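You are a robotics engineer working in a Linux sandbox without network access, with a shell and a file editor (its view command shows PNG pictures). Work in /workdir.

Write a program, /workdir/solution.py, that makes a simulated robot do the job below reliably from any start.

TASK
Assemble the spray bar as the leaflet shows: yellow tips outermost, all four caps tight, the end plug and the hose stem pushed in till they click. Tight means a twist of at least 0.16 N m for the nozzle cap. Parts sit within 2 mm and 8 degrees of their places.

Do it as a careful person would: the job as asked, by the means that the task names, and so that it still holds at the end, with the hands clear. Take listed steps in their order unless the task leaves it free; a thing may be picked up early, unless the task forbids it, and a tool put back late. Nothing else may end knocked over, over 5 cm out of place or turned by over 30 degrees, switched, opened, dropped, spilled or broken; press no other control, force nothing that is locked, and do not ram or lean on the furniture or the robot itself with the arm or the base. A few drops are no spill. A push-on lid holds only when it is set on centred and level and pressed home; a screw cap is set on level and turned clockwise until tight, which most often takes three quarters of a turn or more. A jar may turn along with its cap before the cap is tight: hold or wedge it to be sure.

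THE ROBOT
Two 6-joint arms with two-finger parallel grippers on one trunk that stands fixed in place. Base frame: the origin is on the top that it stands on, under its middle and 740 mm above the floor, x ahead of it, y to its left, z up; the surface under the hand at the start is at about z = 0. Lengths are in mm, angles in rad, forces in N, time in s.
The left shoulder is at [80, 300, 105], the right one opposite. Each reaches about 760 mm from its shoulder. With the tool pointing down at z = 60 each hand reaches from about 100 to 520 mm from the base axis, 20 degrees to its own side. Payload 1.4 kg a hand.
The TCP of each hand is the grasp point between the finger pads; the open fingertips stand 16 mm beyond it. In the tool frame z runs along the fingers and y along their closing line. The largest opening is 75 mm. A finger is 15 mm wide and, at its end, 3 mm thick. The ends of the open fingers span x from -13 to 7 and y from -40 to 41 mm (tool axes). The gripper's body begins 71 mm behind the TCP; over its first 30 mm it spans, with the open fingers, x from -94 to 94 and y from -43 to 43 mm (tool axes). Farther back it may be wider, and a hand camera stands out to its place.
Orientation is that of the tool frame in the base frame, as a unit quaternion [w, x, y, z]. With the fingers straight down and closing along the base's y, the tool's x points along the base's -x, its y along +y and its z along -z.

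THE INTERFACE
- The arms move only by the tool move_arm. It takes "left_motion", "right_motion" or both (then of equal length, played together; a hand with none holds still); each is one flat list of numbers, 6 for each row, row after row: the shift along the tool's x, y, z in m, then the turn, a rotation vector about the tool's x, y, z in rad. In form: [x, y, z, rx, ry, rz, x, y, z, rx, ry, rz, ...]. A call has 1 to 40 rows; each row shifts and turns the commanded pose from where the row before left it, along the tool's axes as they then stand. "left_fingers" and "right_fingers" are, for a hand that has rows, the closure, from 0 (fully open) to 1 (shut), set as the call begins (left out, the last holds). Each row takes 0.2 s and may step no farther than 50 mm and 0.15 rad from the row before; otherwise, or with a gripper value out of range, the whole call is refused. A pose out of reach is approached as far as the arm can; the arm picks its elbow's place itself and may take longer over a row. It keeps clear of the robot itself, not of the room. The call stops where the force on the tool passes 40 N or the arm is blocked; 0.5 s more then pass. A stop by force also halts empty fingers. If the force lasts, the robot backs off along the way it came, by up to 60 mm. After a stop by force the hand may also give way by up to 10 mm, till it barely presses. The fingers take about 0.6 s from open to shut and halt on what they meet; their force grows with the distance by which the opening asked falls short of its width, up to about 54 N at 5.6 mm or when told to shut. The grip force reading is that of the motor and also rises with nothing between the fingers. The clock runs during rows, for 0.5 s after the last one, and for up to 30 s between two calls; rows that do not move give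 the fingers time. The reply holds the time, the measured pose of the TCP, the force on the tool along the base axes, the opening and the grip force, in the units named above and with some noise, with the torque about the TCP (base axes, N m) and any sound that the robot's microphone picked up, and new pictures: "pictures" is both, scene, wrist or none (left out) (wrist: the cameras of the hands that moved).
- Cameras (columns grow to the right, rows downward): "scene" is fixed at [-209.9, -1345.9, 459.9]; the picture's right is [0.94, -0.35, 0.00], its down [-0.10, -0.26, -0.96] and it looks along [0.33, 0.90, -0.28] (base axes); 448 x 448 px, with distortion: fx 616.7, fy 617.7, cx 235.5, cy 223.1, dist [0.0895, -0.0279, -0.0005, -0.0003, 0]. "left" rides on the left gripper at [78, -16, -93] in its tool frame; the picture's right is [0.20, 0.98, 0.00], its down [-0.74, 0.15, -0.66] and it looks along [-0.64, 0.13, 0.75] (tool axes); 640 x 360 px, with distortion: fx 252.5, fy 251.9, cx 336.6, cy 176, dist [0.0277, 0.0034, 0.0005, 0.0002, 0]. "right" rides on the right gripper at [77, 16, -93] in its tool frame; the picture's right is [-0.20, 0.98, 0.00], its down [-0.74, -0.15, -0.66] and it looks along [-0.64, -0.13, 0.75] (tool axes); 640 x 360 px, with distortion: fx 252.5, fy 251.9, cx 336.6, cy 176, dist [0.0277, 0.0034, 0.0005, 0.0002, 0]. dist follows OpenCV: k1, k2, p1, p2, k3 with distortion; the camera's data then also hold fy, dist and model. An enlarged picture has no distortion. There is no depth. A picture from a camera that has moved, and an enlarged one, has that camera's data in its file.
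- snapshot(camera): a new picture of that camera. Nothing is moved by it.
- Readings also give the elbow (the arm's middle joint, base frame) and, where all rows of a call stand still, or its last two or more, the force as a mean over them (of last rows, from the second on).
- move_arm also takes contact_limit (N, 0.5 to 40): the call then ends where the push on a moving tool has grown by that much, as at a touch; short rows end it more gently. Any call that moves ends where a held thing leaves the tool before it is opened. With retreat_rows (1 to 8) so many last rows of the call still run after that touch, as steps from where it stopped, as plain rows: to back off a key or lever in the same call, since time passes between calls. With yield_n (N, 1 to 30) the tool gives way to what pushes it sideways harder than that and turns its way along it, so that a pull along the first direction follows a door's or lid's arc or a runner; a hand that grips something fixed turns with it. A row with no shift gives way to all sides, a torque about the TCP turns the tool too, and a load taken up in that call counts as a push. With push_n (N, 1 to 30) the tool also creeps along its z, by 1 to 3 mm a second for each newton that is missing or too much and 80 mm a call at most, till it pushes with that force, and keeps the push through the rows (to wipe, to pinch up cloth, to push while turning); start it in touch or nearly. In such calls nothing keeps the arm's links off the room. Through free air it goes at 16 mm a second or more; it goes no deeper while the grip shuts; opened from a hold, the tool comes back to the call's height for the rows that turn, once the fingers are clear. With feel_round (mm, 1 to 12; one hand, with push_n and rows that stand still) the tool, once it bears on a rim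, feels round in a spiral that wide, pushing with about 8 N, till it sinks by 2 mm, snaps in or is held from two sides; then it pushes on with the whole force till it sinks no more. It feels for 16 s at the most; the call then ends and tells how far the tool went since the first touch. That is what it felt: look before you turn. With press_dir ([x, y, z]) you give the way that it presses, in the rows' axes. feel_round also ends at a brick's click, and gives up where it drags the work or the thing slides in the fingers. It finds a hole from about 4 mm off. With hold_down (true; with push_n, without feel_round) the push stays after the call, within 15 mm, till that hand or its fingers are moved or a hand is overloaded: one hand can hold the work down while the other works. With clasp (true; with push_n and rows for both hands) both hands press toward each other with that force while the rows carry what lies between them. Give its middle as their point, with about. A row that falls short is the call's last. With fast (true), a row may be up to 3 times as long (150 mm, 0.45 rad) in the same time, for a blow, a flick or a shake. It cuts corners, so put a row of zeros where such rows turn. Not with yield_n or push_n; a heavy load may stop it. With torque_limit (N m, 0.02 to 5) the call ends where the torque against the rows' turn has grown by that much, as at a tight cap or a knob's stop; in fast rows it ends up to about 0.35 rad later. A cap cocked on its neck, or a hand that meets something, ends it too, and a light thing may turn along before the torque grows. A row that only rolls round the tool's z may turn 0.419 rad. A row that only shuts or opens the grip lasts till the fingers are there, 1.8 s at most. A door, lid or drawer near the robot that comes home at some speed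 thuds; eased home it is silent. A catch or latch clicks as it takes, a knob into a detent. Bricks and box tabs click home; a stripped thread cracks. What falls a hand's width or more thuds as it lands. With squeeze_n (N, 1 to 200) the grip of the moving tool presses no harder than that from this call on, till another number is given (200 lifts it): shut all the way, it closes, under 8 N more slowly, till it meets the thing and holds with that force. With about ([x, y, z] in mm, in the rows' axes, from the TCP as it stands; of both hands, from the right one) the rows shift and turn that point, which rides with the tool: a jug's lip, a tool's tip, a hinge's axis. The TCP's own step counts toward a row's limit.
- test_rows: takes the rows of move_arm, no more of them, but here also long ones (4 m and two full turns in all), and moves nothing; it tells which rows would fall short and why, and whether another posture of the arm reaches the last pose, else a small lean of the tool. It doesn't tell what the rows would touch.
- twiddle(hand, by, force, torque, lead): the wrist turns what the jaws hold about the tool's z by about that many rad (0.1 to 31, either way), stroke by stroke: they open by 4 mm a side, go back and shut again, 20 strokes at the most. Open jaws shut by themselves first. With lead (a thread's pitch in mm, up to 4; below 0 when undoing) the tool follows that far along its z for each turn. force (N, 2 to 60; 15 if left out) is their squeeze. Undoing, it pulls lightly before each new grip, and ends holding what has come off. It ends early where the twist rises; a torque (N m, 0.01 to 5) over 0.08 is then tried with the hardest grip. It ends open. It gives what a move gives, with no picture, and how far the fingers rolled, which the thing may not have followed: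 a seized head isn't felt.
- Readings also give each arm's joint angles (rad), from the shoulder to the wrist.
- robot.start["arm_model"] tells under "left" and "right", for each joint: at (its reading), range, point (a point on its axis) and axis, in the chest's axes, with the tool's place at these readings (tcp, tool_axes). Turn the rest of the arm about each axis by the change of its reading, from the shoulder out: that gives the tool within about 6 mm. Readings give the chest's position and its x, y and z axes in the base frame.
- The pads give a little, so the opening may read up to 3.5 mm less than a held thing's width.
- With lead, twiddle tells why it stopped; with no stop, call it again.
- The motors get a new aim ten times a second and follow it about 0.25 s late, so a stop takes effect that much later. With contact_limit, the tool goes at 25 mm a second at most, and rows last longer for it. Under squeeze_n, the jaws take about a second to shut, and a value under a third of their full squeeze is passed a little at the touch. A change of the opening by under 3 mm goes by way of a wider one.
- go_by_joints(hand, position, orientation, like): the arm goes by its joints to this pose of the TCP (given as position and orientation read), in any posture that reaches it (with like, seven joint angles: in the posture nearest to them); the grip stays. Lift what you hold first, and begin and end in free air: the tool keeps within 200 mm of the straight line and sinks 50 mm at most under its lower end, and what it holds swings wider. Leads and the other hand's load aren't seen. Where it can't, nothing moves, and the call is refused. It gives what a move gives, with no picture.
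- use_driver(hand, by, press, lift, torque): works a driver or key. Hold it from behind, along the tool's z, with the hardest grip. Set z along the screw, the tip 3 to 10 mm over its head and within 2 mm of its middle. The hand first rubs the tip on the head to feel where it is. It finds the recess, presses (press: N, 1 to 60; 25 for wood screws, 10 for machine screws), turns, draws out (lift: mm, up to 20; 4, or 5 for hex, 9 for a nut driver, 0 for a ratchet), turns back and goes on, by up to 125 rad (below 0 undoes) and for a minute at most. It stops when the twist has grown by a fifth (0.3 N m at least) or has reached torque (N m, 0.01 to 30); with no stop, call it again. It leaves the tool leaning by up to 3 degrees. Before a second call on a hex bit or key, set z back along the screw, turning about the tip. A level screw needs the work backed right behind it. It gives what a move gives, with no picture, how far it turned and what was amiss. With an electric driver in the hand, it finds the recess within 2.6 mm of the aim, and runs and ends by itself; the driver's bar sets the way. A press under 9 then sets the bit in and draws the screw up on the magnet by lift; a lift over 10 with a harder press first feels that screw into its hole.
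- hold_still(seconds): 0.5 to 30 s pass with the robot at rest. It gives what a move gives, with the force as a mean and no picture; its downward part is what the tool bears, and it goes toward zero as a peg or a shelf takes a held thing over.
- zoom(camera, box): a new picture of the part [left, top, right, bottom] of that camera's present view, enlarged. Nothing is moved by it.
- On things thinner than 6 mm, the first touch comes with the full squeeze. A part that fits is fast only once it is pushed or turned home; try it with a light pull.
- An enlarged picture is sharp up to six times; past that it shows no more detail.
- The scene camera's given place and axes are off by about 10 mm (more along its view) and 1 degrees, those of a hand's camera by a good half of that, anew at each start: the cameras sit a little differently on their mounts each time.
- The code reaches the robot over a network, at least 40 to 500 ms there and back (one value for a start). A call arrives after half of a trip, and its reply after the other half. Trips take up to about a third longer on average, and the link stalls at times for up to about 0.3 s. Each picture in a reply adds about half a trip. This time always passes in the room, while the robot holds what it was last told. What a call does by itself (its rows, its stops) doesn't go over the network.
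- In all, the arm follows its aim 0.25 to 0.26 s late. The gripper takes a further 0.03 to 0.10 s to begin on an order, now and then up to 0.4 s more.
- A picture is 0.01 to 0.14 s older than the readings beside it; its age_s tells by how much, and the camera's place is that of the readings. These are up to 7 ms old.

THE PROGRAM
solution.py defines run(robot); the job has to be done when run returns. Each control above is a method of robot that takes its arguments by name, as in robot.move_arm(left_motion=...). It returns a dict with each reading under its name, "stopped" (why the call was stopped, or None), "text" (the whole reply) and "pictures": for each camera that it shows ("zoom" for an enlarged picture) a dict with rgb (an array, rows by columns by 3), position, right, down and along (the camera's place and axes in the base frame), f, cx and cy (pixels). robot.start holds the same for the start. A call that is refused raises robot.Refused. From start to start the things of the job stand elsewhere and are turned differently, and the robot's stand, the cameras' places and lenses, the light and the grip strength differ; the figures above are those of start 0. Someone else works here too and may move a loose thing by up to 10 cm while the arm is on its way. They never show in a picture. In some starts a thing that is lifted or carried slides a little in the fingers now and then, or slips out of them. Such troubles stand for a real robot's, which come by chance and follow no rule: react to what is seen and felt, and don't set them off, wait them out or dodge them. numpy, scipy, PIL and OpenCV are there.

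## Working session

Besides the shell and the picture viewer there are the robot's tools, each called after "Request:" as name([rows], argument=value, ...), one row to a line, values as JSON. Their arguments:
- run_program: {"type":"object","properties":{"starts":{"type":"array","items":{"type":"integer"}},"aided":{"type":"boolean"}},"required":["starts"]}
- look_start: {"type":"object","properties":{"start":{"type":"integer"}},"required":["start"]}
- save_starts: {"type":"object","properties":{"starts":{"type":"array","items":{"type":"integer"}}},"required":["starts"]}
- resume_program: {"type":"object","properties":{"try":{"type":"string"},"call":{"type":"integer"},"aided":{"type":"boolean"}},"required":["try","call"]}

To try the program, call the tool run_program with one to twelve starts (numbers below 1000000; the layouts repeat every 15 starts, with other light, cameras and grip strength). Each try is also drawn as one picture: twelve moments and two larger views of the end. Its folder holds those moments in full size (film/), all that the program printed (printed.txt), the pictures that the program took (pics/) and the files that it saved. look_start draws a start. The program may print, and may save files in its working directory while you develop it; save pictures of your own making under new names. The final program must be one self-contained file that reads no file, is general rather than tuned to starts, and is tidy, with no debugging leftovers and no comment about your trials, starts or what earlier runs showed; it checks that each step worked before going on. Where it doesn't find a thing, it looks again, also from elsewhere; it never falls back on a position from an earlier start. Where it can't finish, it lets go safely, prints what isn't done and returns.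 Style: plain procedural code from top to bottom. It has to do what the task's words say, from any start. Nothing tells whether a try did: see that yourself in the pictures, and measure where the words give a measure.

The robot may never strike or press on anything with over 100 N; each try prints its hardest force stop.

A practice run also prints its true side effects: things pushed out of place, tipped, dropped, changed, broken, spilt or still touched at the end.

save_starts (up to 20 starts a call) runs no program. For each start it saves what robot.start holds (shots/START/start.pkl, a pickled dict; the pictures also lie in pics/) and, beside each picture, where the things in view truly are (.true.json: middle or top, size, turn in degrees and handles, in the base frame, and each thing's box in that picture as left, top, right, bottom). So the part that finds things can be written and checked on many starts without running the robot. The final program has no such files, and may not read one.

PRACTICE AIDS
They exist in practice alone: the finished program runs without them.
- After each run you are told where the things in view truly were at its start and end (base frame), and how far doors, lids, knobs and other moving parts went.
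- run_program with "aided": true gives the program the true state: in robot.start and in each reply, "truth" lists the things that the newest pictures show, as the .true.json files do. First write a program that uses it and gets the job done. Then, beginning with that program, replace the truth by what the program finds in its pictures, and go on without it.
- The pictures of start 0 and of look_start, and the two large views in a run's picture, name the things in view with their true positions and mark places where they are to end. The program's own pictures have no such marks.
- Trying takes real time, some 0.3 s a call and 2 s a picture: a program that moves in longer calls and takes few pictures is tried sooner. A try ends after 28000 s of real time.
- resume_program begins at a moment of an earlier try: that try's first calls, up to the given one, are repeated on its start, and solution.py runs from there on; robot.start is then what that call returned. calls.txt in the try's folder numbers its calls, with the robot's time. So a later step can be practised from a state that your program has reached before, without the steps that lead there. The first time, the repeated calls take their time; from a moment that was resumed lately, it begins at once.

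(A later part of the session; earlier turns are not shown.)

```bash
cd /workdir && cat src/70_plan.py
```

```text
# ---------------------------------------------------------------- planning a grip
# A grip is the pose of the tool in the part's frame: a spin about the part's axis and a lean about the closing line.
# A goal is the pose that a part is to take, the way out of it, and how far along that way the part enters.

# Where along the part the fingers hold it, its width there, and how far toward its leading end they may reach.
HOLD = {'filter': (26., 17.5, 23.), 'tip': (15., 12., 11.), 'cap': (13., 30., 6.), 'plug': (24., 23., 16.),
        'stem': (24., 23., 16.)}
FINGER_END = np.array([(5.4, 0, 16), (-6.3, 0, 16)])
SPINS = np.arange(24) * np.pi / 12
USUAL_LEAN = 0.15


def tool_on(part, spin, lean):
    """The pose of the tool that holds the part where it now is."""
    along, width, limit = HOLD[part['kind']]
    axes = tool_axes(spin, lean)
    position = along * UP - axes @ [0., 0., 11.]
    position += UP * max(0., limit - (FINGER_END @ axes.T + position)[:, 2].min())
    position, axes = part['position'] + part['axes'] @ position, part['axes'] @ axes
    corners = np.vstack([FINGER_END + [0, side * (width / 2 + 6), 0] for side in (-1, 1)])
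    return position + UP * max(0., ground_under(part) + 1.5 - (corners @ axes.T + position)[:, 2].min()), axes


def in_hand_for(part, spin, lean):
    return relative(tool_on(part, spin, lean), (part['position'], part['axes'] @ rot_z(spin)))


def wing_angle(part, spin):
    """How far a grip is turned from the one that has a cap's wings midway between the fingers."""
    return abs(wrap(spin, np.pi)) if part['kind'] == 'cap' and part['known'] else 0.


def opening_for(part, spin):
    return max(HOLD[part['kind']][1], 42 * np.sin(wing_angle(part, spin) + 0.1)) + 12.


def clears_body(job, hand, path):
    """Whether the robot's body and its other arm leave this arm room along these joint angles."""
    rows = rows_along(hand, path[:-1:len(path) // 35 + 1] + path[-1:])
    return 'would meet' not in job['robot'].test_rows(**{hand + '_motion': rows.ravel().tolist()})['text']


def is_allowed(job, hand, position, axes):
    """Whether the hand may take a pose; close to the robot's body only the robot can tell."""
    if position[0] > 125 and norm((position - arm_foot(hand))[:2]) > 190:
        return True
    park(job, OTHER[hand])
    q = joints_for(job, hand, position, axes)
    if clears_body(job, hand, way_to(job, hand, q, 0.)):
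        return True
    job['refused'][hand].append(q)
    return False


def column_cost(job, solids, hand, poses, balls, least):
    """What speaks against taking the tool through these poses; infinite if it is out of reach or too tight."""
    if (balls[:, :3] @ poses[0][1][2] + poses[0][0][2] - 1.25 * balls[:, 3]).min() < 0:
        return np.inf
    path, gap, above_table = [], np.inf, [column[1:] for column in solids]
    for position, axes in poses:
        path.append(joints_for(job, hand, position, axes, 0.035))
        if path[-1] is None:
            return np.inf
    if any(np.abs(path[0] - q).max() < 0.08 for q in job['refused'][hand]):
        return np.inf
    for q in path:
        gap = min(gap, arm_clearance(job, above_table, hand, q, balls))
        if gap < least:
            return np.inf
    room_left = min(np.minimum(q - JOINT_LOW, JOINT_HIGH - q).min() for q in path)
    return 4 * np.exp(-gap / 3) + np.exp(-gap / 12) + np.exp(-room_left / 0.06) + 2 * np.exp(-path[0][2] / 0.4)


def misses_near(job, point):
    return [axes for place, axes in job['misses'] if norm((place - point)[:2]) < 25]


def sight_cost(job, solids, hand, pose, point):
    """What speaks against looking at a point from this pose: things in the way, and failures from there before."""
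    camera = pose[0] + pose[1] @ CAMERA_PLACE[hand]
    line = point + np.outer(np.arange(14, 110, 6), unit(camera - point))
    failures = sum(np.exp(-norm(turn_vector(axes.T @ pose[1])) / 0.5) for axes in misses_near(job, point))
    gap = distances(solids, line).min()
    return 2 * max(0., 1 - gap / 7) + 1.5 * max(0., -gap) + 3 * failures


def best_pick(job, solids, hand, part, lean, least):
    """The cost and spin of the best grip with that lean."""
    options = []
    for spin in SPINS:
        axes = part['axes'] @ tool_axes(spin, lean)
        if axes[2, 2] > -0.6 or abs(axes[2, 1]) > 0.52:
            continue
        position = tool_on(part, spin, lean)[0] - min(0., ground_under(part)) * UP
        column = [(position + rise * UP, axes) for rise in (0, 12, 25, 45)]
        cost = column_cost(job, solids, hand, column, hand_balls(hand, opening_for(part, spin)), least)
        if cost < np.inf:
            cost += 3 * abs(axes[2, 1]) + np.interp(wing_angle(part, spin), (0, 0.55, 0.8, 1.3, HALF), (0, 0.55, 6, 6, 4))
            cost += sight_cost(job, solids, hand, (position + 15 * UP, axes), middle_of(part) + 4 * UP)
            options.append((cost, spin, column[0]))
    return next((option[:2] for option in sorted(options) if is_allowed(job, hand, *option[2])), (np.inf, 0.))


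def setting_poses(goal, in_hand, spin):
    """The tool's poses from just short of the part's seat back to where it waits before going in."""
    return [holding_at(in_hand, goal['position'] + back * goal['out'], goal['axes'] @ rot_z(spin))
            for back in (2, goal['entry'] + 5, goal['entry'] + 18)]


def best_setting(job, solids, hand, kind, goal, in_hand, least):
    """The cost and spin of the best way to set a held part at its goal.

    It is hard to line up a part that the camera sees end-on, or whose goal shows only between narrow fingers."""
    balls, best = hand_balls(hand, HOLD[kind][1] + 8), (np.inf, 0.)
    for spin in SPINS:
        poses = setting_poses(goal, in_hand, spin)
        roll = abs(poses[0][1][2, 1])
        if poses[0][1][2, 2] > -0.25 or roll > 0.52 or 2 * roll > best[0]:
            continue
        cost = 2 * roll + column_cost(job, solids, hand, poses, balls, least)
        if cost < best[0]:
            cost += sight_cost(job, solids, hand, poses[1], goal['position'] + (goal['entry'] + 4) * goal['out'])
            cost += 10 * np.exp(-(angle_between(CAMERA_PLACE[hand] - in_hand[0], in_hand[1][:, 2]) / 0.33) ** 2)
            cost += 4 * (goal['place'] is not None and HOLD[kind][1] < 20 and in_hand[1][0, 2] > 0.7)
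            best = min(best, (cost, spin))
    return best


def leans_for(part):
    """The leans worth trying, each with its cost, the cheapest first."""
    if is_upright(part):
        return [(3 * abs(lean - USUAL_LEAN), lean) for lean in (USUAL_LEAN, 0.3, 0., 0.45, -0.2, 0.6)]
    tilt = angle_between(part['axes'][:, 2], UP)
    return sorted((2 * abs(lean - USUAL_LEAN), wrap(lean + side * tilt)) for side in (-1, 1)
                  for lean in (USUAL_LEAN, 0.35, 0.55, 0.7, 0.8, -0.1, -0.3, -0.45, -0.58))


def plan_move(job, part, goals, least):
    """The cheapest way for one hand to take the part to one of the goals."""
    solids, best = room(job, part), dict(cost=np.inf)
    for lean_cost, lean in leans_for(part):
        for hand in SIDE:
            if lean_cost + 1 >= best['cost']:
                continue
            cost, spin = best_pick(job, solids, hand, part, lean, least)
            for goal in goals:
                total = lean_cost + cost + norm(goal['position'] - part['position']) / 200
                if total + 0.5 < best['cost']:
                    total += best_setting(job, solids, hand, part['kind'], goal, in_hand_for(part, spin, lean), least)[0]
                    best = min(best, dict(cost=total, hand=hand, spin=spin, lean=lean, goal=goal), key=lambda p: p['cost'])
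    return best


def table_goals(job, part, tilt, near):
    """Poses at this tilt on free parts of the table, those nearest to a point first."""
    spots = np.array([(x, y, 12.) for x in range(130, 460, 40) for y in range(-420, 421, 40)])
    gaps = distances([column[1:] for column in room(job, part)], spots).min(0)
    chosen = []
    for spot in sorted(spots[gaps > 42], key=lambda spot: norm(spot - near)):
        if all(norm(spot - other) > 60 for other in chosen):
            chosen.append(spot)
            for heading in np.arange(0, 2 * np.pi, np.pi / 6) if tilt else [0.]:
                axes = rot_z(heading) @ rot_y(tilt)
                position = (spot - axes[:, 2] * LENGTH[part['kind']] / 2) * [1, 1, 0] - lowest_point(part['kind'], axes) * UP
                yield dict(place=None, position=position, axes=axes, out=UP, entry=10.)


def plan_relay(job, part, goals, least):
    """The cheapest way to lay the part where a second grip takes it to a goal, or else nearer to both arms."""
    solids, kind = room(job, part), part['kind']
    upside_down = part['axes'][2, 2] < -0.9
    tilt = 0. if is_upright(part) else 2. if upside_down else LYING_TILT[kind]
    model = dict(part, position=-lowest_point(kind, rot_y(tilt)) * UP, axes=rot_y(tilt), known=False)
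    firsts, seconds = [], []
    for hand in SIDE:
        picks = [(best_pick(job, solids, hand, part, lean, least), cost, lean) for cost, lean in leans_for(part)]
        picks = sorted((cost + pick[0], hand, pick[1], lean) for pick, cost, lean in picks if pick[0] < np.inf)
        firsts += picks if upside_down else picks[:2]
        seconds += sorted((cost + min(best_setting(job, solids, hand, kind, goal, in_hand_for(model, np.pi * (lean < -1), lean), least)[0]
                                      for goal in goals), hand, lean) for cost, lean in leans_for(model))[:4]
    middle, best, found = np.array([200., 0., 0.]), dict(cost=np.inf), 0
    for goal in table_goals(job, part, tilt, (middle + goals[0]['position'] + part['position']) / 3):
        there = dict(model, position=goal['position'], axes=goal['axes'])
        onward = min([cost + best_pick(job, solids, hand, there, lean, least)[0] for cost, hand, lean in seconds if cost < np.inf]
                     + [30 + norm(goal['position'] - middle) / 30])
        for cost, hand, spin, lean in firsts:
            if cost + onward < best['cost']:
                cost += onward + best_setting(job, solids, hand, kind, goal, in_hand_for(part, spin, lean), least)[0]
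                best = min(best, dict(cost=cost, hand=hand, spin=spin, lean=lean, goal=goal), key=lambda p: p['cost'])
        found += best['cost'] < 30
        if found > (60 if tilt else 5):
            break
    return best


def plan_for(job, part, goals):
    """The plan for a part: straight to a goal where that is easy, else by way of the table; None if there is none."""
    best = dict(cost=np.inf)
    for least in (2., 0., -2.):
        best = min(best, plan_move(job, part, goals, least), key=lambda plan: plan['cost'])
        if best['cost'] > 11 and part['known']:
            best = min(best, plan_relay(job, part, goals, least), key=lambda plan: plan['cost'])
        if best['cost'] < 11:
            break
    return best if best['cost'] < np.inf else None


def viewpoint(job, part):
    """The hand and pose from which the part is best seen."""
    solids, options = room(job), []
    for hand, spin, lean, back in itertools.product(SIDE, SPINS, (USUAL_LEAN, 0.5, 0.85), (0., 50.)):
        axes = tool_axes(spin, lean)
        pose = middle_of(part) + axes @ [back, 0., -58. - back], axes
        cost = back / 25 + 2 * lean + column_cost(job, solids, hand, [pose], hand_balls(hand, 50.), 6.)
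        if cost < np.inf:
            options.append((cost + sight_cost(job, solids, hand, pose, middle_of(part) + 4 * UP), hand, pose))
    options.sort(key=lambda option: option[0])
    return next(((hand, pose) for _, hand, pose in options if is_allowed(job, hand, *pose)), None)
```

```bash
cd /workdir && cat src/75_handle.py src/80_fitting.py
```

```text
# ---------------------------------------------------------------- moving one hand

def fingers_to(hand, opening):
    return {hand + '_fingers': float(np.clip(1 - opening / 75, 0, 1))}


def set_fingers(job, hand, opening, **options):
    move(job, **{hand + '_motion': [0.] * 18}, **fingers_to(hand, opening), **options)


def line_to(job, hand, position, axes, step):
    """Joint angles along the straight line from the hand's pose to this one, as far as it is in reach."""
    start, start_axes = hand_pose(job, hand)
    swing = turn_vector(axes @ start_axes.T)
    shares = np.linspace(0, 1, int(max(norm(position - start) / step, norm(swing) / 0.1)) + 2)[1:]
    path = [joints_for(job, hand, start + share * (position - start), turn(share * swing) @ start_axes, -0.15)
            for share in shares]
    return [joints_now(job, hand), *itertools.takewhile(lambda q: q is not None, path)]


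def shift_by(job, hand, shift, step=6.):
    position, axes = hand_pose(job, hand)
    return play(job, {hand: line_to(job, hand, position + shift, axes, step)})


def run_up(job, hand, position, axes, way):
    """Joint angles that end at the pose with every joint moving as it will along way: no slack is left to take up."""
    goal, behind = (joints_for(job, hand, position - back * way, axes, -0.1) for back in (0, 8))
    if goal is None or behind is None:
        return None
    travel = np.where(goal - behind < -0.001, -1, 1) * np.maximum(np.abs(goal - behind), 0.013)
    return [goal - share * travel for share in (1, 1, 0.6, 0.3, 0.1, 0)]


def approach(job, hand, position, axes, way):
    """Go to a pose close by."""
    tail = run_up(job, hand, position, axes, way)
    if tail:
        play(job, {hand: sweep(hand, joints_now(job, hand), tail[0]) + tail[1:]})


def park(job, hand):
    if np.abs(joints_now(job, hand) - sided(hand, PARKED)).max() > 0.1:
        play(job, {hand: way_to(job, hand, sided(hand, PARKED), job['reply'][hand + '_width'])})


def travel(job, hand, position, axes, way, opening=None, onward=0.):
    """Go to a pose from anywhere, provided that the hand can then go onward along way; tell whether it went."""
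    park(job, OTHER[hand])
    tail, last = run_up(job, hand, position, axes, way), joints_for(job, hand, position + onward * way, axes, -0.1)
    if tail is None or last is None:
        return False
    for _ in range(2):
        path = way_to(job, hand, tail[0], max(job['reply'][hand + '_width'], opening or 0)) + tail[1:]
        if clears_body(job, hand, path + [last]):
            play(job, {hand: path}, **(fingers_to(hand, opening) if opening else {}))
            return True
        park(job, hand)
    note('REFUSED', position, last)  # DEV
    job['refused'][hand].append(last)
    return False


# ---------------------------------------------------------------- taking and letting go

RISE = 25.    # how far the hand rises from a part that it has let go


def is_holding(job, hand):
    part = job['held'][hand]
    return part is not None and HOLD[part['kind']][1] - 7 < job['reply'][hand + '_width'] < HOLD[part['kind']][1] + 14


def note_miss(job, hand, point):
    job['misses'].append((point, hand_pose(job, hand)[1]))
    note('MISS')  # DEV


def close_on(job, hand, part, squeeze):
    """Grip the part and note how it sits in the hand; tell whether the fingers met it."""
    set_fingers(job, hand, 0, squeeze_n=squeeze)
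    position, axes = relative(hand_pose(job, hand), (part['position'], part['axes']))
    if part['kind'] in ('filter', 'tip'):
        axes = axes @ rot_z(np.arctan2(-axes[1, 0], axes[1, 1]))
    part['in hand'] = position - [0, position[1] + HOLD[part['kind']][0] * axes[1, 2], 0], axes
    job['held'][hand] = part
    note('  gripped', job['reply'][hand + '_width'], job['reply'][hand + '_finger_force'], part['in hand'][0] + HOLD[part['kind']][0] * axes[:, 2])  # DEV
    return is_holding(job, hand)


def let_go(job, hand, rise=RISE):
    part = job['held'][hand]
    set_fingers(job, hand, max(job['reply'][hand + '_width'], HOLD[part['kind']][1]) + 12)
    job['held'][hand] = None
    shift_by(job, hand, rise * UP)


def take(job, part, plan):
    """From above the part: line up, go down, grip and lift. Tells whether the part is in the hand."""
    hand, grip = plan['hand'], (plan['spin'], plan['lean'])
    position, axes = tool_on(part, *grip)
    top = np.vstack(placed(SHAPE[part['kind']], part['position'], part['axes']))[:, 2].max()
    rise = max(6., top + 4 - (FINGER_END @ axes.T + position)[:, 2].min()) * UP
    for tries_left in range(4, -1, -1):
        position, axes = tool_on(part, *grip)
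        approach(job, hand, position + rise, axes, -UP)
        if not refit(job, hand, part):
            return False
        miss = tool_on(part, *grip)[0] - hand_pose(job, hand)[0]
        note('  pick miss', miss + rise)  # DEV
        if norm(miss[:2]) < (1.3 if tries_left > 1 else 2.5):
            break
    else:
        return False
    for _ in range(2):
        shift_by(job, hand, miss * UP, 3.)
        if not refit(job, hand, part):
            shift_by(job, hand, rise + 15 * UP)
            return False
        miss = tool_on(part, *grip)[0] - hand_pose(job, hand)[0]
        note('  at grip', miss)  # DEV
        if miss[2] > -1.5:
            break
    if close_on(job, hand, part, 30):
        shift_by(job, hand, 45 * UP)
    if not is_holding(job, hand):
        let_go(job, hand)
    return is_holding(job, hand)


def measure_held(job, view, part):
    """Measure how the part sits between the fingers, where it may have slid; tell whether it was made out."""
    hand, layers = view['hand'], layers_of(part['colour'])
    errors, fingers = job['errors'][hand], finger_shape(job['reply'][hand + '_width'])
    own = dict(view, place=CAMERA_PLACE[hand] + errors[MOUNT], axes=turn(errors[MOUNT_TURN]) @ camera_axes(hand))
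    position, axes = part['in hand']
    fit = fit_shape(own, layers, position, axes, (1.5, 1., 1.5), (0.015, 0.02, 0.1), 3.5, fingers)
    if fit['match'] < 0.7:
        along, best = HOLD[part['kind']][0], 1.15 * fit['match'] * fit['seen']
        for x, z, tilt in itertools.product((0, -6, 6), (0, -6, 6), (0, -0.3, 0.3)):
            turned = rot_y(tilt) @ axes
            slid = position + along * (axes[:, 2] - turned[:, 2]) + [x, 0, z]
            trial = fit_shape(own, layers, slid, turned, (4., 1., 4.), (0.03, 0.15, 0.2), 5., fingers)
            middle = trial['position'] + along * trial['axes'][:, 2]
            merit = trial['match'] * trial['seen'] * np.exp(-norm(middle - position - along * axes[:, 2]) / 40)
            if merit > best and -16 < middle[0] < 11 and -8 < middle[2] < 22:
                fit, best = trial, merit
    show(own, 'held', [(layers, fit)], fingers)  # DEV
    note('  held', fit['position'] - position, np.degrees(turn_vector(axes.T @ fit['axes'])), round(fit['match'], 2), round(fit['seen']))  # DEV
    if fit['match'] > 0.5:
        part['in hand'] = fit['position'], fit['axes']
    return fit['match'] > 0.5


def held_pose(job, hand, q=None):
    position, axes = true_hand(hand, job['errors'][hand], joints_now(job, hand) if q is None else q)
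    offset, attitude = job['held'][hand]['in hand']
    return position + axes @ offset, axes @ attitude


def carry(job, hand, goal):
    """Take the held part to where it waits before going in; tell whether it got there."""
    part = job['held'][hand]
    for least in (1., 1., 1., -2., -2.):
        cost, spin = best_setting(job, room(job, part), hand, part['kind'], goal, part['in hand'], least)
        waiting = setting_poses(goal, part['in hand'], spin)[2]
        if cost < np.inf and travel(job, hand, *waiting, -goal['out'], onward=goal['entry'] + 16):
            return is_holding(job, hand)
    return False


def lay_down(job, hand, goal):
    """Lower the held part onto the table under it and let go."""
    part = job['held'][hand]
    measure_held(job, close_up(job, hand, np.vstack(placed(SHAPE[part['kind']], *held_pose(job, hand))), 8.), part)
    position, axes = hand_pose(job, hand)
    own, own_axes = held_pose(job, hand)
    swing = turn(np.cross(own_axes[:, 2], goal['axes'][:, 2]))
    approach(job, hand, goal['position'] + 8 * UP + swing @ (position - own), swing @ axes, -UP)
    own, own_axes = held_pose(job, hand)
    shift_by(job, hand, -(own[2] + lowest_point(part['kind'], own_axes) + 2) * UP, 2.5)
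    part['position'], part['axes'] = held_pose(job, hand)
    let_go(job, hand, 40.)
    note('laid down', part['position'], part['axes'][:, 2])  # DEV


def put_aside(job, hand):
    """Lay the held part on the nearest free spot that the hand can reach, in whichever way it can rest."""
    part, here = job['held'][hand], hand_pose(job, hand)[0]
    for tilt in sorted({0. if part['kind'] in ('filter', 'tip', 'cap') else HALF, LYING_TILT[part['kind']]}):
        for goal in table_goals(job, part, tilt, here):
            if best_setting(job, room(job, part), hand, part['kind'], goal, part['in hand'], 4.)[0] < 6:
                if carry(job, hand, goal):
                    lay_down(job, hand, goal)
                return


# ---------------------------------------------------------------- fitting a part to the bar

PORT_DEPTH = 12.1     # how deep a plug or stem sits once it has clicked
CAP_TWIST = 0.4       # N m; well above the 0.16 that counts as tight
WIDE = 58.            # an opening that clears the wings of a cap


def goal_for(job, kind, place):
    """The seat of a part, with the outlines that mark the spot in the seat's own frame."""
    origin, axes = job['bar']
    if kind in ('plug', 'stem'):
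        out = axes @ [0, np.sign(PORT_PLACES[place][1]), 0]
        return dict(place=place, position=origin + axes @ PORT_PLACES[place] - PORT_DEPTH * out, axes=pointing(out), out=out,
                    seen=False, entry=PORT_DEPTH, layers=[(placed(PORT, PORT_DEPTH * UP, np.eye(3)), place, 0, PORT_DEPTH + 1)])
    sunk, entry = {'filter': (22., 22.), 'tip': (-2., 6.), 'cap': (2.5, 25.5)}[kind]
    layers = [(placed(SOCKET, sunk * UP, np.eye(3)), 'brass', sunk - 15, sunk + 1)]
    if kind != 'filter':
        layers.append((placed([FILTER_RING], (sunk - 22) * UP, np.eye(3)), 'green', sunk - 1, sunk + 9))
    if kind == 'cap':
        colour = 'yellow' if place in (0, 3) else 'red'
        layers.append((placed(SHAPE['tip'][1:], (sunk + 2) * UP, np.eye(3)), colour, sunk + 7, sunk + 24))
    return dict(place=place, position=origin + axes @ SOCKET_PLACES[place] - sunk * UP, axes=np.eye(3), out=UP, entry=entry,
                seen=False, layers=layers)


def look_at_both(job, hand, goal):
    """One picture of the held part and its goal: the view, the part's pose and what hides the goal; or None."""
    part = job['held'][hand]
    target = [piece for layer in goal['layers'] for piece in placed(layer[0][:1], goal['position'], goal['axes'])]
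    view = view_past(job, hand, np.vstack(placed(SHAPE[part['kind']], *held_pose(job, hand)) + target), 6.,
                     goal['position'] + goal['entry'] * goal['out'], part)
    if not measure_held(job, view, part):
        return None
    pose = held_pose(job, hand, view['q'])
    return view, pose, placed(SHAPE[part['kind']], *pose) + own_fingers(job, view)


def fit_goal(view, goal, position, shift_sd, reach, hiding):
    """Find the seat in a view; seen from the bar's side, a port's ring is partly behind its own pipe."""
    layers = goal['layers']
    if goal['place'] in PORT_PLACES and (view['place'] - position) @ goal['out'] < PORT_DEPTH - 5:
        layers = layers + [(placed(PORT_PIPE, PORT_DEPTH * UP, np.eye(3)), 'brass', 1, 0)]
    fit = fit_shape(view, layers, position, goal['axes'], shift_sd, 0.001, reach, hiding)
    show(view, 'goal', [(layers, fit)], hiding)  # DEV
    return fit


def is_clear(fit):
    return fit['match'] > 0.6 and fit['seen'] > 12


def line_up(job, hand, goal, aim):
    """Bring the held part onto the goal's axis, or aim mm off it toward the camera, just before it enters.

    Returns how far it then is from its seat, or None if that fails."""
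    out, wait = goal['out'], goal['entry'] + 5
    for tries_left in range(5, -1, -1):
        seen = is_holding(job, hand) and look_at_both(job, hand, goal)
        if not seen:
            return None
        view, pose, hiding = seen
        fit = fit_goal(view, goal, goal['position'], 2., 4., hiding)
        if fit['match'] < 0.8 and not goal['seen']:
            wider = fit_goal(view, goal, goal['position'], 4., 8., hiding)
            fit = wider if wider['match'] > fit['match'] + 0.1 else fit
        note('  goal', fit['position'], round(fit['match'], 2), round(fit['seen']))  # DEV
        if is_clear(fit):
            goal.update(position=fit['position'], seen=True)
        if not goal['seen'] and tries_left < 5:
            return None
        target = goal['position'] + aim * unit(np.cross(out, np.cross(view['place'] - goal['position'], out)))
        distance = (pose[0] - target) @ out
        aside, askew = pose[0] - target - distance * out, np.cross(pose[1][:, 2], out)
        note('  aside', aside, 'gap', round(distance - goal['entry'], 1), 'askew', round(np.degrees(norm(askew)), 1))  # DEV
        slack = 1. if tries_left > 2 else 1.8
        if goal['seen'] and norm(aside) < 0.8 * slack and norm(askew) < 0.03 * slack and distance < wait + 4 * slack:
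            return distance
        position, axes = hand_pose(job, hand)
        ahead = target + (wait if goal['seen'] else wait + 6) * out
        approach(job, hand, ahead + turn(askew) @ (position - pose[0]), turn(askew) @ axes, -out)
    return None


def set_in(job, hand, goal, distance):
    """Lower the lined-up part into its socket; if it doesn't get there, lift it again. Tells whether it is down."""
    seat, left = hand_pose(job, hand)[0][2] - distance, distance
    for _ in range(4):
        shift_by(job, hand, -(left + 2) * UP, 2.5)
        before, left = left, hand_pose(job, hand)[0][2] - seat
        note('  set in', round(left, 1), job['reply'][hand + '_force'])  # DEV
        if not 1.2 < left < min(goal['entry'] - 2, before - 0.7) or job['reply']['stopped']:
            break
    if left > 3 and is_holding(job, hand):
        shift_by(job, hand, (distance + 2) * UP, 4.)
    return left <= 3 and is_holding(job, hand)


def press(job, hand, way, force, rows):
    """Bring the hand's push along a way to that force."""
    along = (way @ hand_pose(job, hand)[1]).tolist()
    move(job, **{hand + '_motion': [0.] * 6 * rows}, push_n=force, press_dir=along)
    note('  press', force, hand_pose(job, hand)[0], job['reply'][hand + '_force'])  # DEV


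def port_gap(job, hand, goal):
    """How far the held plug or stem still stands out from its seat, by its place against the port's ring."""
    seen = look_at_both(job, hand, goal)
    if not seen:
        return np.inf
    view, pose, hiding = seen
    fit = fit_goal(view, goal, pose[0] - goal['out'], 0.3 + 3 * np.abs(goal['out']), 3., hiding)
    note('  port gap', pose[0] - fit['position'], round(fit['match'], 2))  # DEV
    return (pose[0] - fit['position']) @ goal['out'] if is_clear(fit) else np.inf


def click_in(job, hand, goal, distance):
    """Push the lined-up plug or stem in till it clicks; if it doesn't, draw it out again. Tells whether it clicked."""
    out, start, job['clicked'] = goal['out'], hand_pose(job, hand)[0], False
    shift_by(job, hand, -(distance - 1) * out, 2.5)
    for force in (7, 10, 14, 19, 25):
        if job['clicked'] or not is_holding(job, hand):
            break
        press(job, hand, -out, force, 8)
        if not job['clicked'] and force > 10:
            gap = port_gap(job, hand, goal)
            job['clicked'] = gap < 0.6
            if gap > 7:
                break
    if not is_holding(job, hand):
        return False
    was_home = job['clicked']
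    press(job, hand, -out, 1, 14)
    if was_home and not job['clicked']:
        press(job, hand, -out, 8, 10)
        press(job, hand, -out, 2.5, 10)
    for _ in range(3):
        short = (start - hand_pose(job, hand)[0]) @ out
        if not job['clicked'] and short > 1:
            shift_by(job, hand, (short + 4) * out, 3.)
    return job['clicked'] and is_holding(job, hand)


def insert(job, hand, goal):
    """Bring the held part into its seat, with new tries a little to either side; tell whether it is in."""
    for aim in (0., 1.3, -1.3):
        distance = line_up(job, hand, goal, aim)
        if distance is None:
            return False
        if (click_in if goal['place'] in PORT_PLACES else set_in)(job, hand, goal, distance):
            return True
    return False


def seen_at_seat(job, hand, part, goal):
    """Measure where the part stays once it is let go, if need be from elsewhere; tell whether it was seen."""
    found = refit(job, hand, part, 0.5 + 2.5 * np.abs(goal['out']))
    if not found:
        note_miss(job, hand, middle_of(part))
        start, elsewhere = hand_pose(job, hand), viewpoint(job, part)
        if elsewhere and travel(job, elsewhere[0], *elsewhere[1], -UP, 50.):
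            found = refit(job, elsewhere[0], part)
            travel(job, hand, *start, -UP, HOLD[part['kind']][1] + 12)
    note('  seated', found, part['position'] - goal['position'], truth_near(job, middle_of(part)))  # DEV
    return found


def take_back(job, hand, part, goal):
    """Grip the part that was just let go and draw it out of its seat again; tell whether it is in the hand."""
    position, axes = holding_at(part['in hand'], part['position'], part['axes'])
    approach(job, hand, position + RISE * UP, axes, -UP)
    shift_by(job, hand, position - hand_pose(job, hand)[0], 3.)
    if close_on(job, hand, part, 30):
        shift_by(job, hand, (goal['entry'] + 10) * goal['out'], 3.)
    return is_holding(job, hand)


# ---------------------------------------------------------------- screwing a cap down

def outward(hand, point):
    """The heading from an arm's foot to a point: the middle of the range that the hand can turn through there."""
    return np.arctan2(*(point - arm_foot(hand))[1::-1])


def heading_of(hand, point, axes):
    """The heading of a tool, counted from outward."""
    return wrap(np.arctan2(-axes[0, 1], axes[1, 1]) - outward(hand, point))


def turn_round(job, hand, cap, pose, heading, opening, **options):
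    """Turn the hand, which is to have this pose, about the cap's axis to a heading or as far as there is room."""
    centre, solids, balls = cap['position'], room(job, cap), hand_balls(hand, opening)
    angle = heading - heading_of(hand, centre, pose[1])
    path = [joints_now(job, hand)]
    for a in np.linspace(0, angle, int(abs(angle) / 0.12) + 2)[1:]:
        q = joints_for(job, hand, centre + rot_z(a) @ (pose[0] - centre), rot_z(a) @ pose[1], 0.05)
        if q is None or arm_clearance(job, solids, hand, q, balls) < -2:
            break
        path += sweep(hand, path[-1], q)[1:]
    return play(job, {hand: path}, **options) if len(path) > 1 else job['reply']


def stroke(job, hand, cap):
    """Turn the held cap clockwise as far as the wrist goes, and open; returns the turn and whether the cap resisted."""
    position, axes = hand_pose(job, hand)
    first, resisted = heading_of(hand, cap['position'], axes), False
    if first > 0.1 - HALF:
        reply = turn_round(job, hand, cap, (position - UP, axes), -HALF, HOLD['cap'][1], torque_limit=CAP_TWIST)
        resisted = 'torque' in (reply['stopped'] or '')
    turned = first - heading_of(hand, cap['position'], hand_pose(job, hand)[1])
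    cap['axes'] = rot_z(-turned) @ cap['axes']
    note('  stroke', round(np.degrees(turned)), resisted, job['reply'][hand + '_moment'], job['reply'][hand + '_force'], job['reply'][hand + '_width'], job['reply']['stopped'])  # DEV
    set_fingers(job, hand, WIDE)
    job['held'][hand] = None
    return turned, resisted


def round_cap(cap, hand, heading):
    """The pose of the tool round a cap on its socket."""
    return tool_on(dict(cap, axes=np.eye(3)), outward(hand, cap['position']) + heading, USUAL_LEAN)


def swing_to(job, hand, cap, heading):
    """Turn the open hand round the cap to a heading."""
    now = heading_of(hand, cap['position'], hand_pose(job, hand)[1])
    turn_round(job, hand, cap, round_cap(cap, hand, now), heading, WIDE)


def grip_again(job, hand, cap):
    """Swing back and grip the cap between its wings; tell whether it is held."""
    wings = np.arctan2(cap['axes'][1, 0], cap['axes'][0, 0]) - outward(hand, cap['position'])
    heading = wrap(wings - 0.3, np.pi) + 0.3
    swing_to(job, hand, cap, heading)
    for tries_left in range(2, -1, -1):
        found = refit(job, hand, cap)
        wings = np.arctan2(cap['axes'][1, 0], cap['axes'][0, 0]) - outward(hand, cap['position'])
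        position, axes = round_cap(cap, hand, heading + wrap(wings - heading, np.pi) / 2)
        miss = position - hand_pose(job, hand)[0]
        note('  regrip', found, cap['position'], miss, round(np.degrees(wrap(wings - heading, np.pi))))  # DEV
        if not tries_left or norm(miss) < 2.5:
            break
        play(job, {hand: line_to(job, hand, position, axes, 3.)})
    return close_on(job, hand, cap, 200)


def leave_cap(job, hand, cap):
    swing_to(job, hand, cap, 0.)
    shift_by(job, hand, 38 * UP)


def screw_down(job, hand, cap, goal):
    """Turn the cap that was just set on, stroke by stroke, until it is down and resists; tell whether it does."""
    nearer = 'left' if goal['position'][1] > 0 else 'right'
    total, resisted = stroke(job, hand, cap)
    if hand != nearer or abs(hand_pose(job, hand)[1][2, 2]) < 0.93:
        shift_by(job, hand, 38 * UP)
        hand = nearer
        position, axes = round_cap(cap, hand, 0.)
        travel(job, hand, position + 32 * UP, axes, -UP, WIDE)
        refit(job, hand, cap)
        play(job, {hand: line_to(job, hand, *round_cap(cap, hand, 0.), 4.)})
    tight = False
    for _ in range(9):
        if not grip_again(job, hand, cap):
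            set_fingers(job, hand, WIDE)
            job['held'][hand] = None
            continue
        turned, resisted = stroke(job, hand, cap)
        total += turned
        tight = resisted and total > 3.3 * np.pi
        if tight:
            break
    leave_cap(job, hand, cap)
    found = refit(job, hand, cap)
    note('  cap done', tight, round(np.degrees(total)), found, cap['position'] - goal['position'], truth_near(job, middle_of(cap)))  # DEV
    return tight
```

```bash
cd /workdir && cat src/90_main.py src/65_identify.py
```

```text
# ---------------------------------------------------------------- the job
# The leaflet's steps in their order: the colour of the parts and the places that take them.

STEPS = (('green', (0, 1, 2, 3)), ('yellow', (0, 3)), ('red', (1, 2)), ('black', (0, 1, 2, 3)),
         ('orange', ('orange',)), ('blue', ('blue',)))


def open_places(job, colour, places):
    filled = [part['place'] for part in job['parts'] if part['colour'] == colour]
    return [place for place in places if place not in filled]


def loose_parts(job, colour):
    return [part for part in job['parts'] if part['colour'] == colour and part['place'] is None]


def lose_track(job):
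    """Empty the hands and take them away, so that the loose parts are searched for anew."""
    note('LOST', job['reply']['stopped'])  # DEV
    for hand in SIDE:
        if job['held'][hand]:
            let_go(job, hand)
        park(job, hand)
    job['lost'] = True


def look_closer(job, part):
    """Go and see how a part lies."""
    found = viewpoint(job, part)
    if found is None:
        job['misses'].append((middle_of(part), np.eye(3)))
        return lose_track(job)
    hand, pose = found
    if travel(job, hand, *pose, -UP, 50.) and not examine(job, hand, part):
        note_miss(job, hand, middle_of(part))
        lose_track(job)


def fetch(job, part, plan):
    """Pick the part up as planned, if it still lies as was thought; tell whether it is in the hand."""
    hand, thought = plan['hand'], dict(part)
    position, axes = tool_on(part, plan['spin'], plan['lean'])
    if not travel(job, hand, position + 40 * UP, axes, -UP, opening_for(part, plan['spin']), 42.):
        return False
    if not examine(job, hand, part):
        note_miss(job, hand, middle_of(part))
        lose_track(job)
        return False
    if part['kind'] == 'cap' and part['axes'][:, 0] @ thought['axes'][:, 0] < 0:
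        part['axes'] = part['axes'] @ rot_z(np.pi)
    change = norm(turn_vector(thought['axes'].T @ part['axes']))
    if change > 0.2 or norm(middle_of(part) - middle_of(thought)) > 6 or (part['kind'] == 'cap' and not thought['known']):
        return False
    if not take(job, part, plan):
        note_miss(job, hand, middle_of(part))
        return False
    return True


def set_aside(job, hand, goal):
    """Get rid of a part that didn't get to its goal."""
    if is_holding(job, hand):
        note_miss(job, hand, goal['position'])
        shift_by(job, hand, 15 * goal['out'])
        put_aside(job, hand)
    if job['held'][hand]:
        lose_track(job)


def deliver(job, hand, part, goal):
    """Take the held part to its goal and see that it is well in place there."""
    for _ in range(3):
        if not carry(job, hand, goal) or (goal['place'] is not None and not insert(job, hand, goal)):
            break
        if goal['place'] is None:
            return lay_down(job, hand, goal)
        axes = held_pose(job, hand)[1]
        part.update(position=goal['position'], axes=turn(np.cross(axes[:, 2], goal['out'])) @ axes, place=goal['place'])
        if part['kind'] == 'cap':
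            part['faulty'] = not screw_down(job, hand, part, goal)
            return
        let_go(job, hand)
        seen = seen_at_seat(job, hand, part, goal)
        near = (part['position'] - goal['position']) @ goal['out'] < 3.5 and norm(part['position'] - goal['position']) < 7
        if near and (job['clicked'] if goal['place'] in PORT_PLACES else seen):
            return
        note('NOT SEATED')  # DEV
        part['place'] = None
        if not seen or not take_back(job, hand, part, goal):
            return lose_track(job)
    set_aside(job, hand, goal)


def fill(job, colour, places):
    """Fit a part of that colour at each of the places; tell whether all are filled."""
    for _ in range(5 * len(places) + 15):
        free = open_places(job, colour, places)
        if not free:
            break
        if job['lost'] or not loose_parts(job, colour):
            search(job)
        loose = loose_parts(job, colour)
        if not loose:
            break
        part = max(loose, key=lambda p: abs(p['position'][1] - job['bar'][0][1]) - 200 * len(misses_near(job, middle_of(p))) + 900 * p['known'])
        t = time.process_time()  # DEV
        plan = (part['known'] or is_upright(part)) and plan_for(job, part, [goal_for(job, KIND[colour], place) for place in free])
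        note('PLAN', colour, part['position'], part['axes'][:, 2], plan and (round(plan['cost'], 1), plan['hand'], round(plan['spin'], 2), round(plan['lean'], 2), plan['goal']['place'], plan['goal']['position']), round(time.process_time() - t, 1))  # DEV
        if not plan:
            if part['known']:
                job['misses'].append((middle_of(part), np.eye(3)))
            look_closer(job, part)
        elif fetch(job, part, plan):
            deliver(job, plan['hand'], part, plan['goal'])
    return not open_places(job, colour, places) and not any(part.get('faulty') for part in job['parts'])


def new_job(robot):
    start = robot.start
    return dict(robot=robot, reply=start, rounds=0, lens={}, marks=[], parts=[], misses=[], bar=None, lost=False, clicked=False,
                held={hand: None for hand in SIDE}, refused={hand: [] for hand in SIDE},
                mount={hand: relative(read_pose(start, hand), given_pose(start['pictures'][hand])) for hand in SIDE},
                errors={hand: np.zeros(len(ERROR_SD)) for hand in SIDE},
                prior={hand: (np.zeros(len(ERROR_SD)), ERROR_SD.copy()) for hand in SIDE})


def assemble(job):
    if not map_station(job):
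        return
    for colour, places in STEPS:
        if not fill(job, colour, places):
            break
    for hand in SIDE:
        park(job, hand)


def report(job):
    undone = [f'{colour} {KIND[colour]} at {place}' for colour, places in STEPS for place in open_places(job, colour, places)]
    undone += [f"{part['kind']} at {part['place']} is not sure to be home" for part in job['parts'] if part.get('faulty')]
    print('Not done: ' + '; '.join(undone) if undone else 'The spray bar is assembled.')


def run(robot):
    job = new_job(robot)
    try:
        assemble(job)
    except robot.Refused as refusal:
        print('The robot refused a move:', refusal)
        for hand in SIDE:
            set_aside(job, hand, dict(position=hand_pose(job, hand)[0], out=UP))
    report(job)


# ---------------------------------------------------------------- a part seen from close by

def pointing(axis):
    """Axes whose z lies along a level axis, with y level too."""
    level = unit(np.cross(UP, axis))
    return np.c_[np.cross(level, unit(axis)), level, unit(axis)]


def resting_attitudes(kind):
    """The ways that a part can rest on the table: on either end, or lying."""
    headings = np.arange(0, 2 * np.pi, np.pi / 8)
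    lying = [rot_z(heading) @ rot_y(LYING_TILT[kind]) for heading in headings]
    return lying if kind in ('plug', 'stem') else [np.eye(3), rot_y(np.pi)] + lying


def silhouette(view, pieces):
    mask = np.zeros(view['rgb'].shape[:2], np.uint8)
    for piece in pieces:
        cv2.fillConvexPoly(mask, np.int32(np.round(hull_of(view, piece)[1])), 1)
    return mask > view['hidden']


def overlap(a, b):
    return (a & b).sum() / max((a | b).sum(), 1)


def patch_near(view, colour, place, reach):
    """The mask and middle of the patch of that colour which lies nearest to the line of sight to a place."""
    least, most = SPOT[colour][1:]
    blobs = [blob for blob in colour_blobs(view)
             if blob['colour'] == colour and 0.5 * least < blob_size(view, blob, place[2]) < 1.1 * most]
    blob = min(blobs, key=lambda b: norm(on_level(view, b['pixel'], place[2]) - place), default=None)
    if blob is None or norm(on_level(view, blob['pixel'], place[2]) - place) > reach:
        return None, None
    mask = cv2.fillPoly(np.zeros(view['rgb'].shape[:2], np.uint8), [np.int32(blob['contour'])], 1) > view['hidden']
    return (mask, np.argwhere(mask).mean(0)[::-1]) if mask.any() else (None, None)


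def mesh_evidence(view, position, axes):
    """The share of a filter's grey body that shows detail, which the bare table doesn't."""
    grey = cv2.GaussianBlur(view['rgb'].mean(2), (0, 0), 1.2)
    detail = np.hypot(*np.gradient(grey)) > 0.004
    body, ring = (silhouette(view, placed([piece], position, axes)) for piece in SHAPE['filter'])
    body &= ~ndimage.binary_dilation(ring, iterations=8)
    return detail[body].sum() / (body.sum() + 50)


def orifice_fits(view, colour, position, axes):
    """Whether the dark orifice of a tip shows if its end faces the camera, and only then."""
    end = position + LENGTH['tip'] * axes[:, 2]
    facing = unit(view['place'] - end) @ axes[:, 2]
    middle, ring = (sample(tint(view, colour), project(view, end + round_piece((radius, 0), sides=8) @ axes.T))
                    for radius in (0.5, 2.5))
    return abs(facing) < 0.4 or (facing > 0) == (middle.min() < 0.5 * np.median(ring))


def coloured_pose(view, colour, place, hiding):
    """The pose of the coloured part near that place, standing or lying, or None."""
    mask, pixel = patch_near(view, colour, place, 35.)
    if mask is None:
        return None
    kind, shape, guesses, fits = KIND[colour], layers_of(colour)[0][0], [], []
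    for axes in resting_attitudes(kind):
        middle = axes @ np.vstack(shape).mean(0)
        level = middle[2] - lowest_point(kind, axes)
        position = on_level(view, pixel, level) - middle
        for _ in range(3):
            drawn = cv2.moments(np.uint8(silhouette(view, placed(shape, position, axes))))
            if drawn['m00']:
                centre = np.array([drawn['m10'], drawn['m01']]) / drawn['m00']
                position = position + on_level(view, pixel, level) - on_level(view, centre, level)
        guesses.append((overlap(mask, silhouette(view, placed(shape, position, axes))), position, axes))
    for _, position, axes in sorted(guesses, key=lambda guess: -guess[0])[:7]:
        loose = (0.005, 0.005, 0.001) if abs(axes[2, 2]) > 0.9 else (0.3, 0.02, 0.03)
        fit = fit_shape(view, layers_of(colour), position, axes, 5., loose, 3., hiding)
        fit['score'] = (fit['match'] + 2 * overlap(mask, silhouette(view, placed(shape, fit['position'], fit['axes'])))
                        - 0.01 * abs(fit['position'][2] - position[2]))
        if kind == 'filter':
            fit['score'] += 0.5 * mesh_evidence(view, fit['position'], fit['axes'])
        if kind == 'tip':
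            fit['score'] += 0.4 * orifice_fits(view, colour, fit['position'], fit['axes'])
        fits.append(fit)
    return max(fits, key=lambda fit: fit['score'], default=None)


def with_wings(view, position, axes, hiding):
    """A cap's axes, turned about z till its wings lie where the picture shows them."""
    body, dark = placed(SHAPE['cap'][:1], position, axes), tint(view, 'black')
    step = 0.8 * view['f'][0] / norm(position - view['place'])

    def contrast(turned):
        points, normals = outline(view, SHAPE['cap'][1:], position, turned, body + hiding, 3.)
        pixels = project(view, points @ turned.T + position)
        return np.clip(sample(dark, pixels - step * normals) - sample(dark, pixels + step * normals) - 0.06, -0.1, 0.1).sum()

    return max((axes @ rot_z(angle) for angle in np.arange(-HALF, HALF, 0.045)), key=contrast)


def cap_spots(view, place, hiding):
    """The three spots near a place where the outlines of a cap best meet sharp edges."""
    step = 0.8 * view['f'][0] / norm(place - view['place'])
    covered = cv2.dilate(np.uint8(silhouette(view, hiding)) | view['hidden'], np.ones((int(5 * step),) * 2))
    spots, score = table_grid(place, (20, 20), 1., 0), 0.
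    for shape in (SHAPE['cap'][:1], CAP_HOLE):
        points, normals = outline(dict(view, hidden=0 * covered), shape, place, np.eye(3))
        pixels = project(view, spots[:, :, None] + points)
        inner, outer = (sample(tint(view, 'black'), pixels + side * step * normals) for side in (-1, 1))
        fall = np.abs(inner - outer) if shape is CAP_HOLE else inner - outer
        free = in_picture(view, pixels) & (sample(covered, pixels) == 0)
        score += (np.clip(fall - 0.02, -0.03, 0.08) * free).sum(2) / max(len(points), 1)
    peaks = score == ndimage.maximum_filter(score, 7)
    return spots[peaks][np.argsort(-score[peaks])[:3]]


def cap_pose(view, place, hiding):
    """The pose of the cap near that place."""
    body = [(shape[:1], *rest) for shape, *rest in layers_of('black')]
    fits = [fit_shape(view, body, spot, np.eye(3), 4., 0.005, 2.5, hiding) for spot in cap_spots(view, place * [1, 1, 0], hiding)]
    fit = max(fits, key=lambda fit: fit['match'] * fit['seen'])
    axes = with_wings(view, fit['position'], fit['axes'], hiding)
    return fit_shape(view, layers_of('black'), fit['position'], axes, 2., (0.005, 0.005, 0.03), 1.5, hiding)


def own_fingers(job, view):
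    hand = view['hand']
    return placed(finger_shape(job['reply'][hand + '_width']), *true_hand(hand, job['errors'][hand], view['q']))


def examine(job, hand, part):
    """Find how the part lies; tell whether it was there."""
    place = middle_of(part)
    view = view_past(job, hand, place + (LENGTH[part['kind']] / 2 + 6) * np.vstack([np.eye(3), -np.eye(3)]), 16., place, part)
    fingers = own_fingers(job, view)
    fit = cap_pose(view, place, fingers) if part['kind'] == 'cap' else coloured_pose(view, part['colour'], place, fingers)
    show(view, 'examine', fit and [(layers_of(part['colour']), fit)])  # DEV
    note(' examined', fit and (fit['position'], fit['axes'][:, 2], round(fit['match'], 2)), truth_near(job, place))  # DEV
    if fit is None or fit['match'] < (0.62 if part['kind'] == 'cap' else 0.55):
        return False
    part.update(position=fit['position'], axes=fit['axes'], known=True)
    return True


def refit(job, hand, part, shift_sd=3.):
    """Measure again a part whose pose is nearly known; tell whether it was there."""
    layers = layers_of(part['colour'])
    if part['place'] is not None:
        shape, colour, _, high = layers[0]
        layers = [(shape, colour, {'tip': 5, 'plug': 13, 'stem': 13}.get(part['kind'], 0), high)]
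    view = view_past(job, hand, np.vstack(placed(SHAPE[part['kind']], part['position'], part['axes'])), 6., middle_of(part), part)
    loose = (0.004, 0.004, 0.15 if part['kind'] == 'cap' else 0.02)
    for reach in (3.5, 7.):
        fit = fit_shape(view, layers, part['position'], part['axes'], shift_sd, loose, reach, own_fingers(job, view))
        if fit['match'] > 0.55:
            part.update(position=fit['position'], axes=fit['axes'])
            break
    show(view, 'refit', [(layers, fit)])  # DEV
    return fit['match'] > 0.55
```

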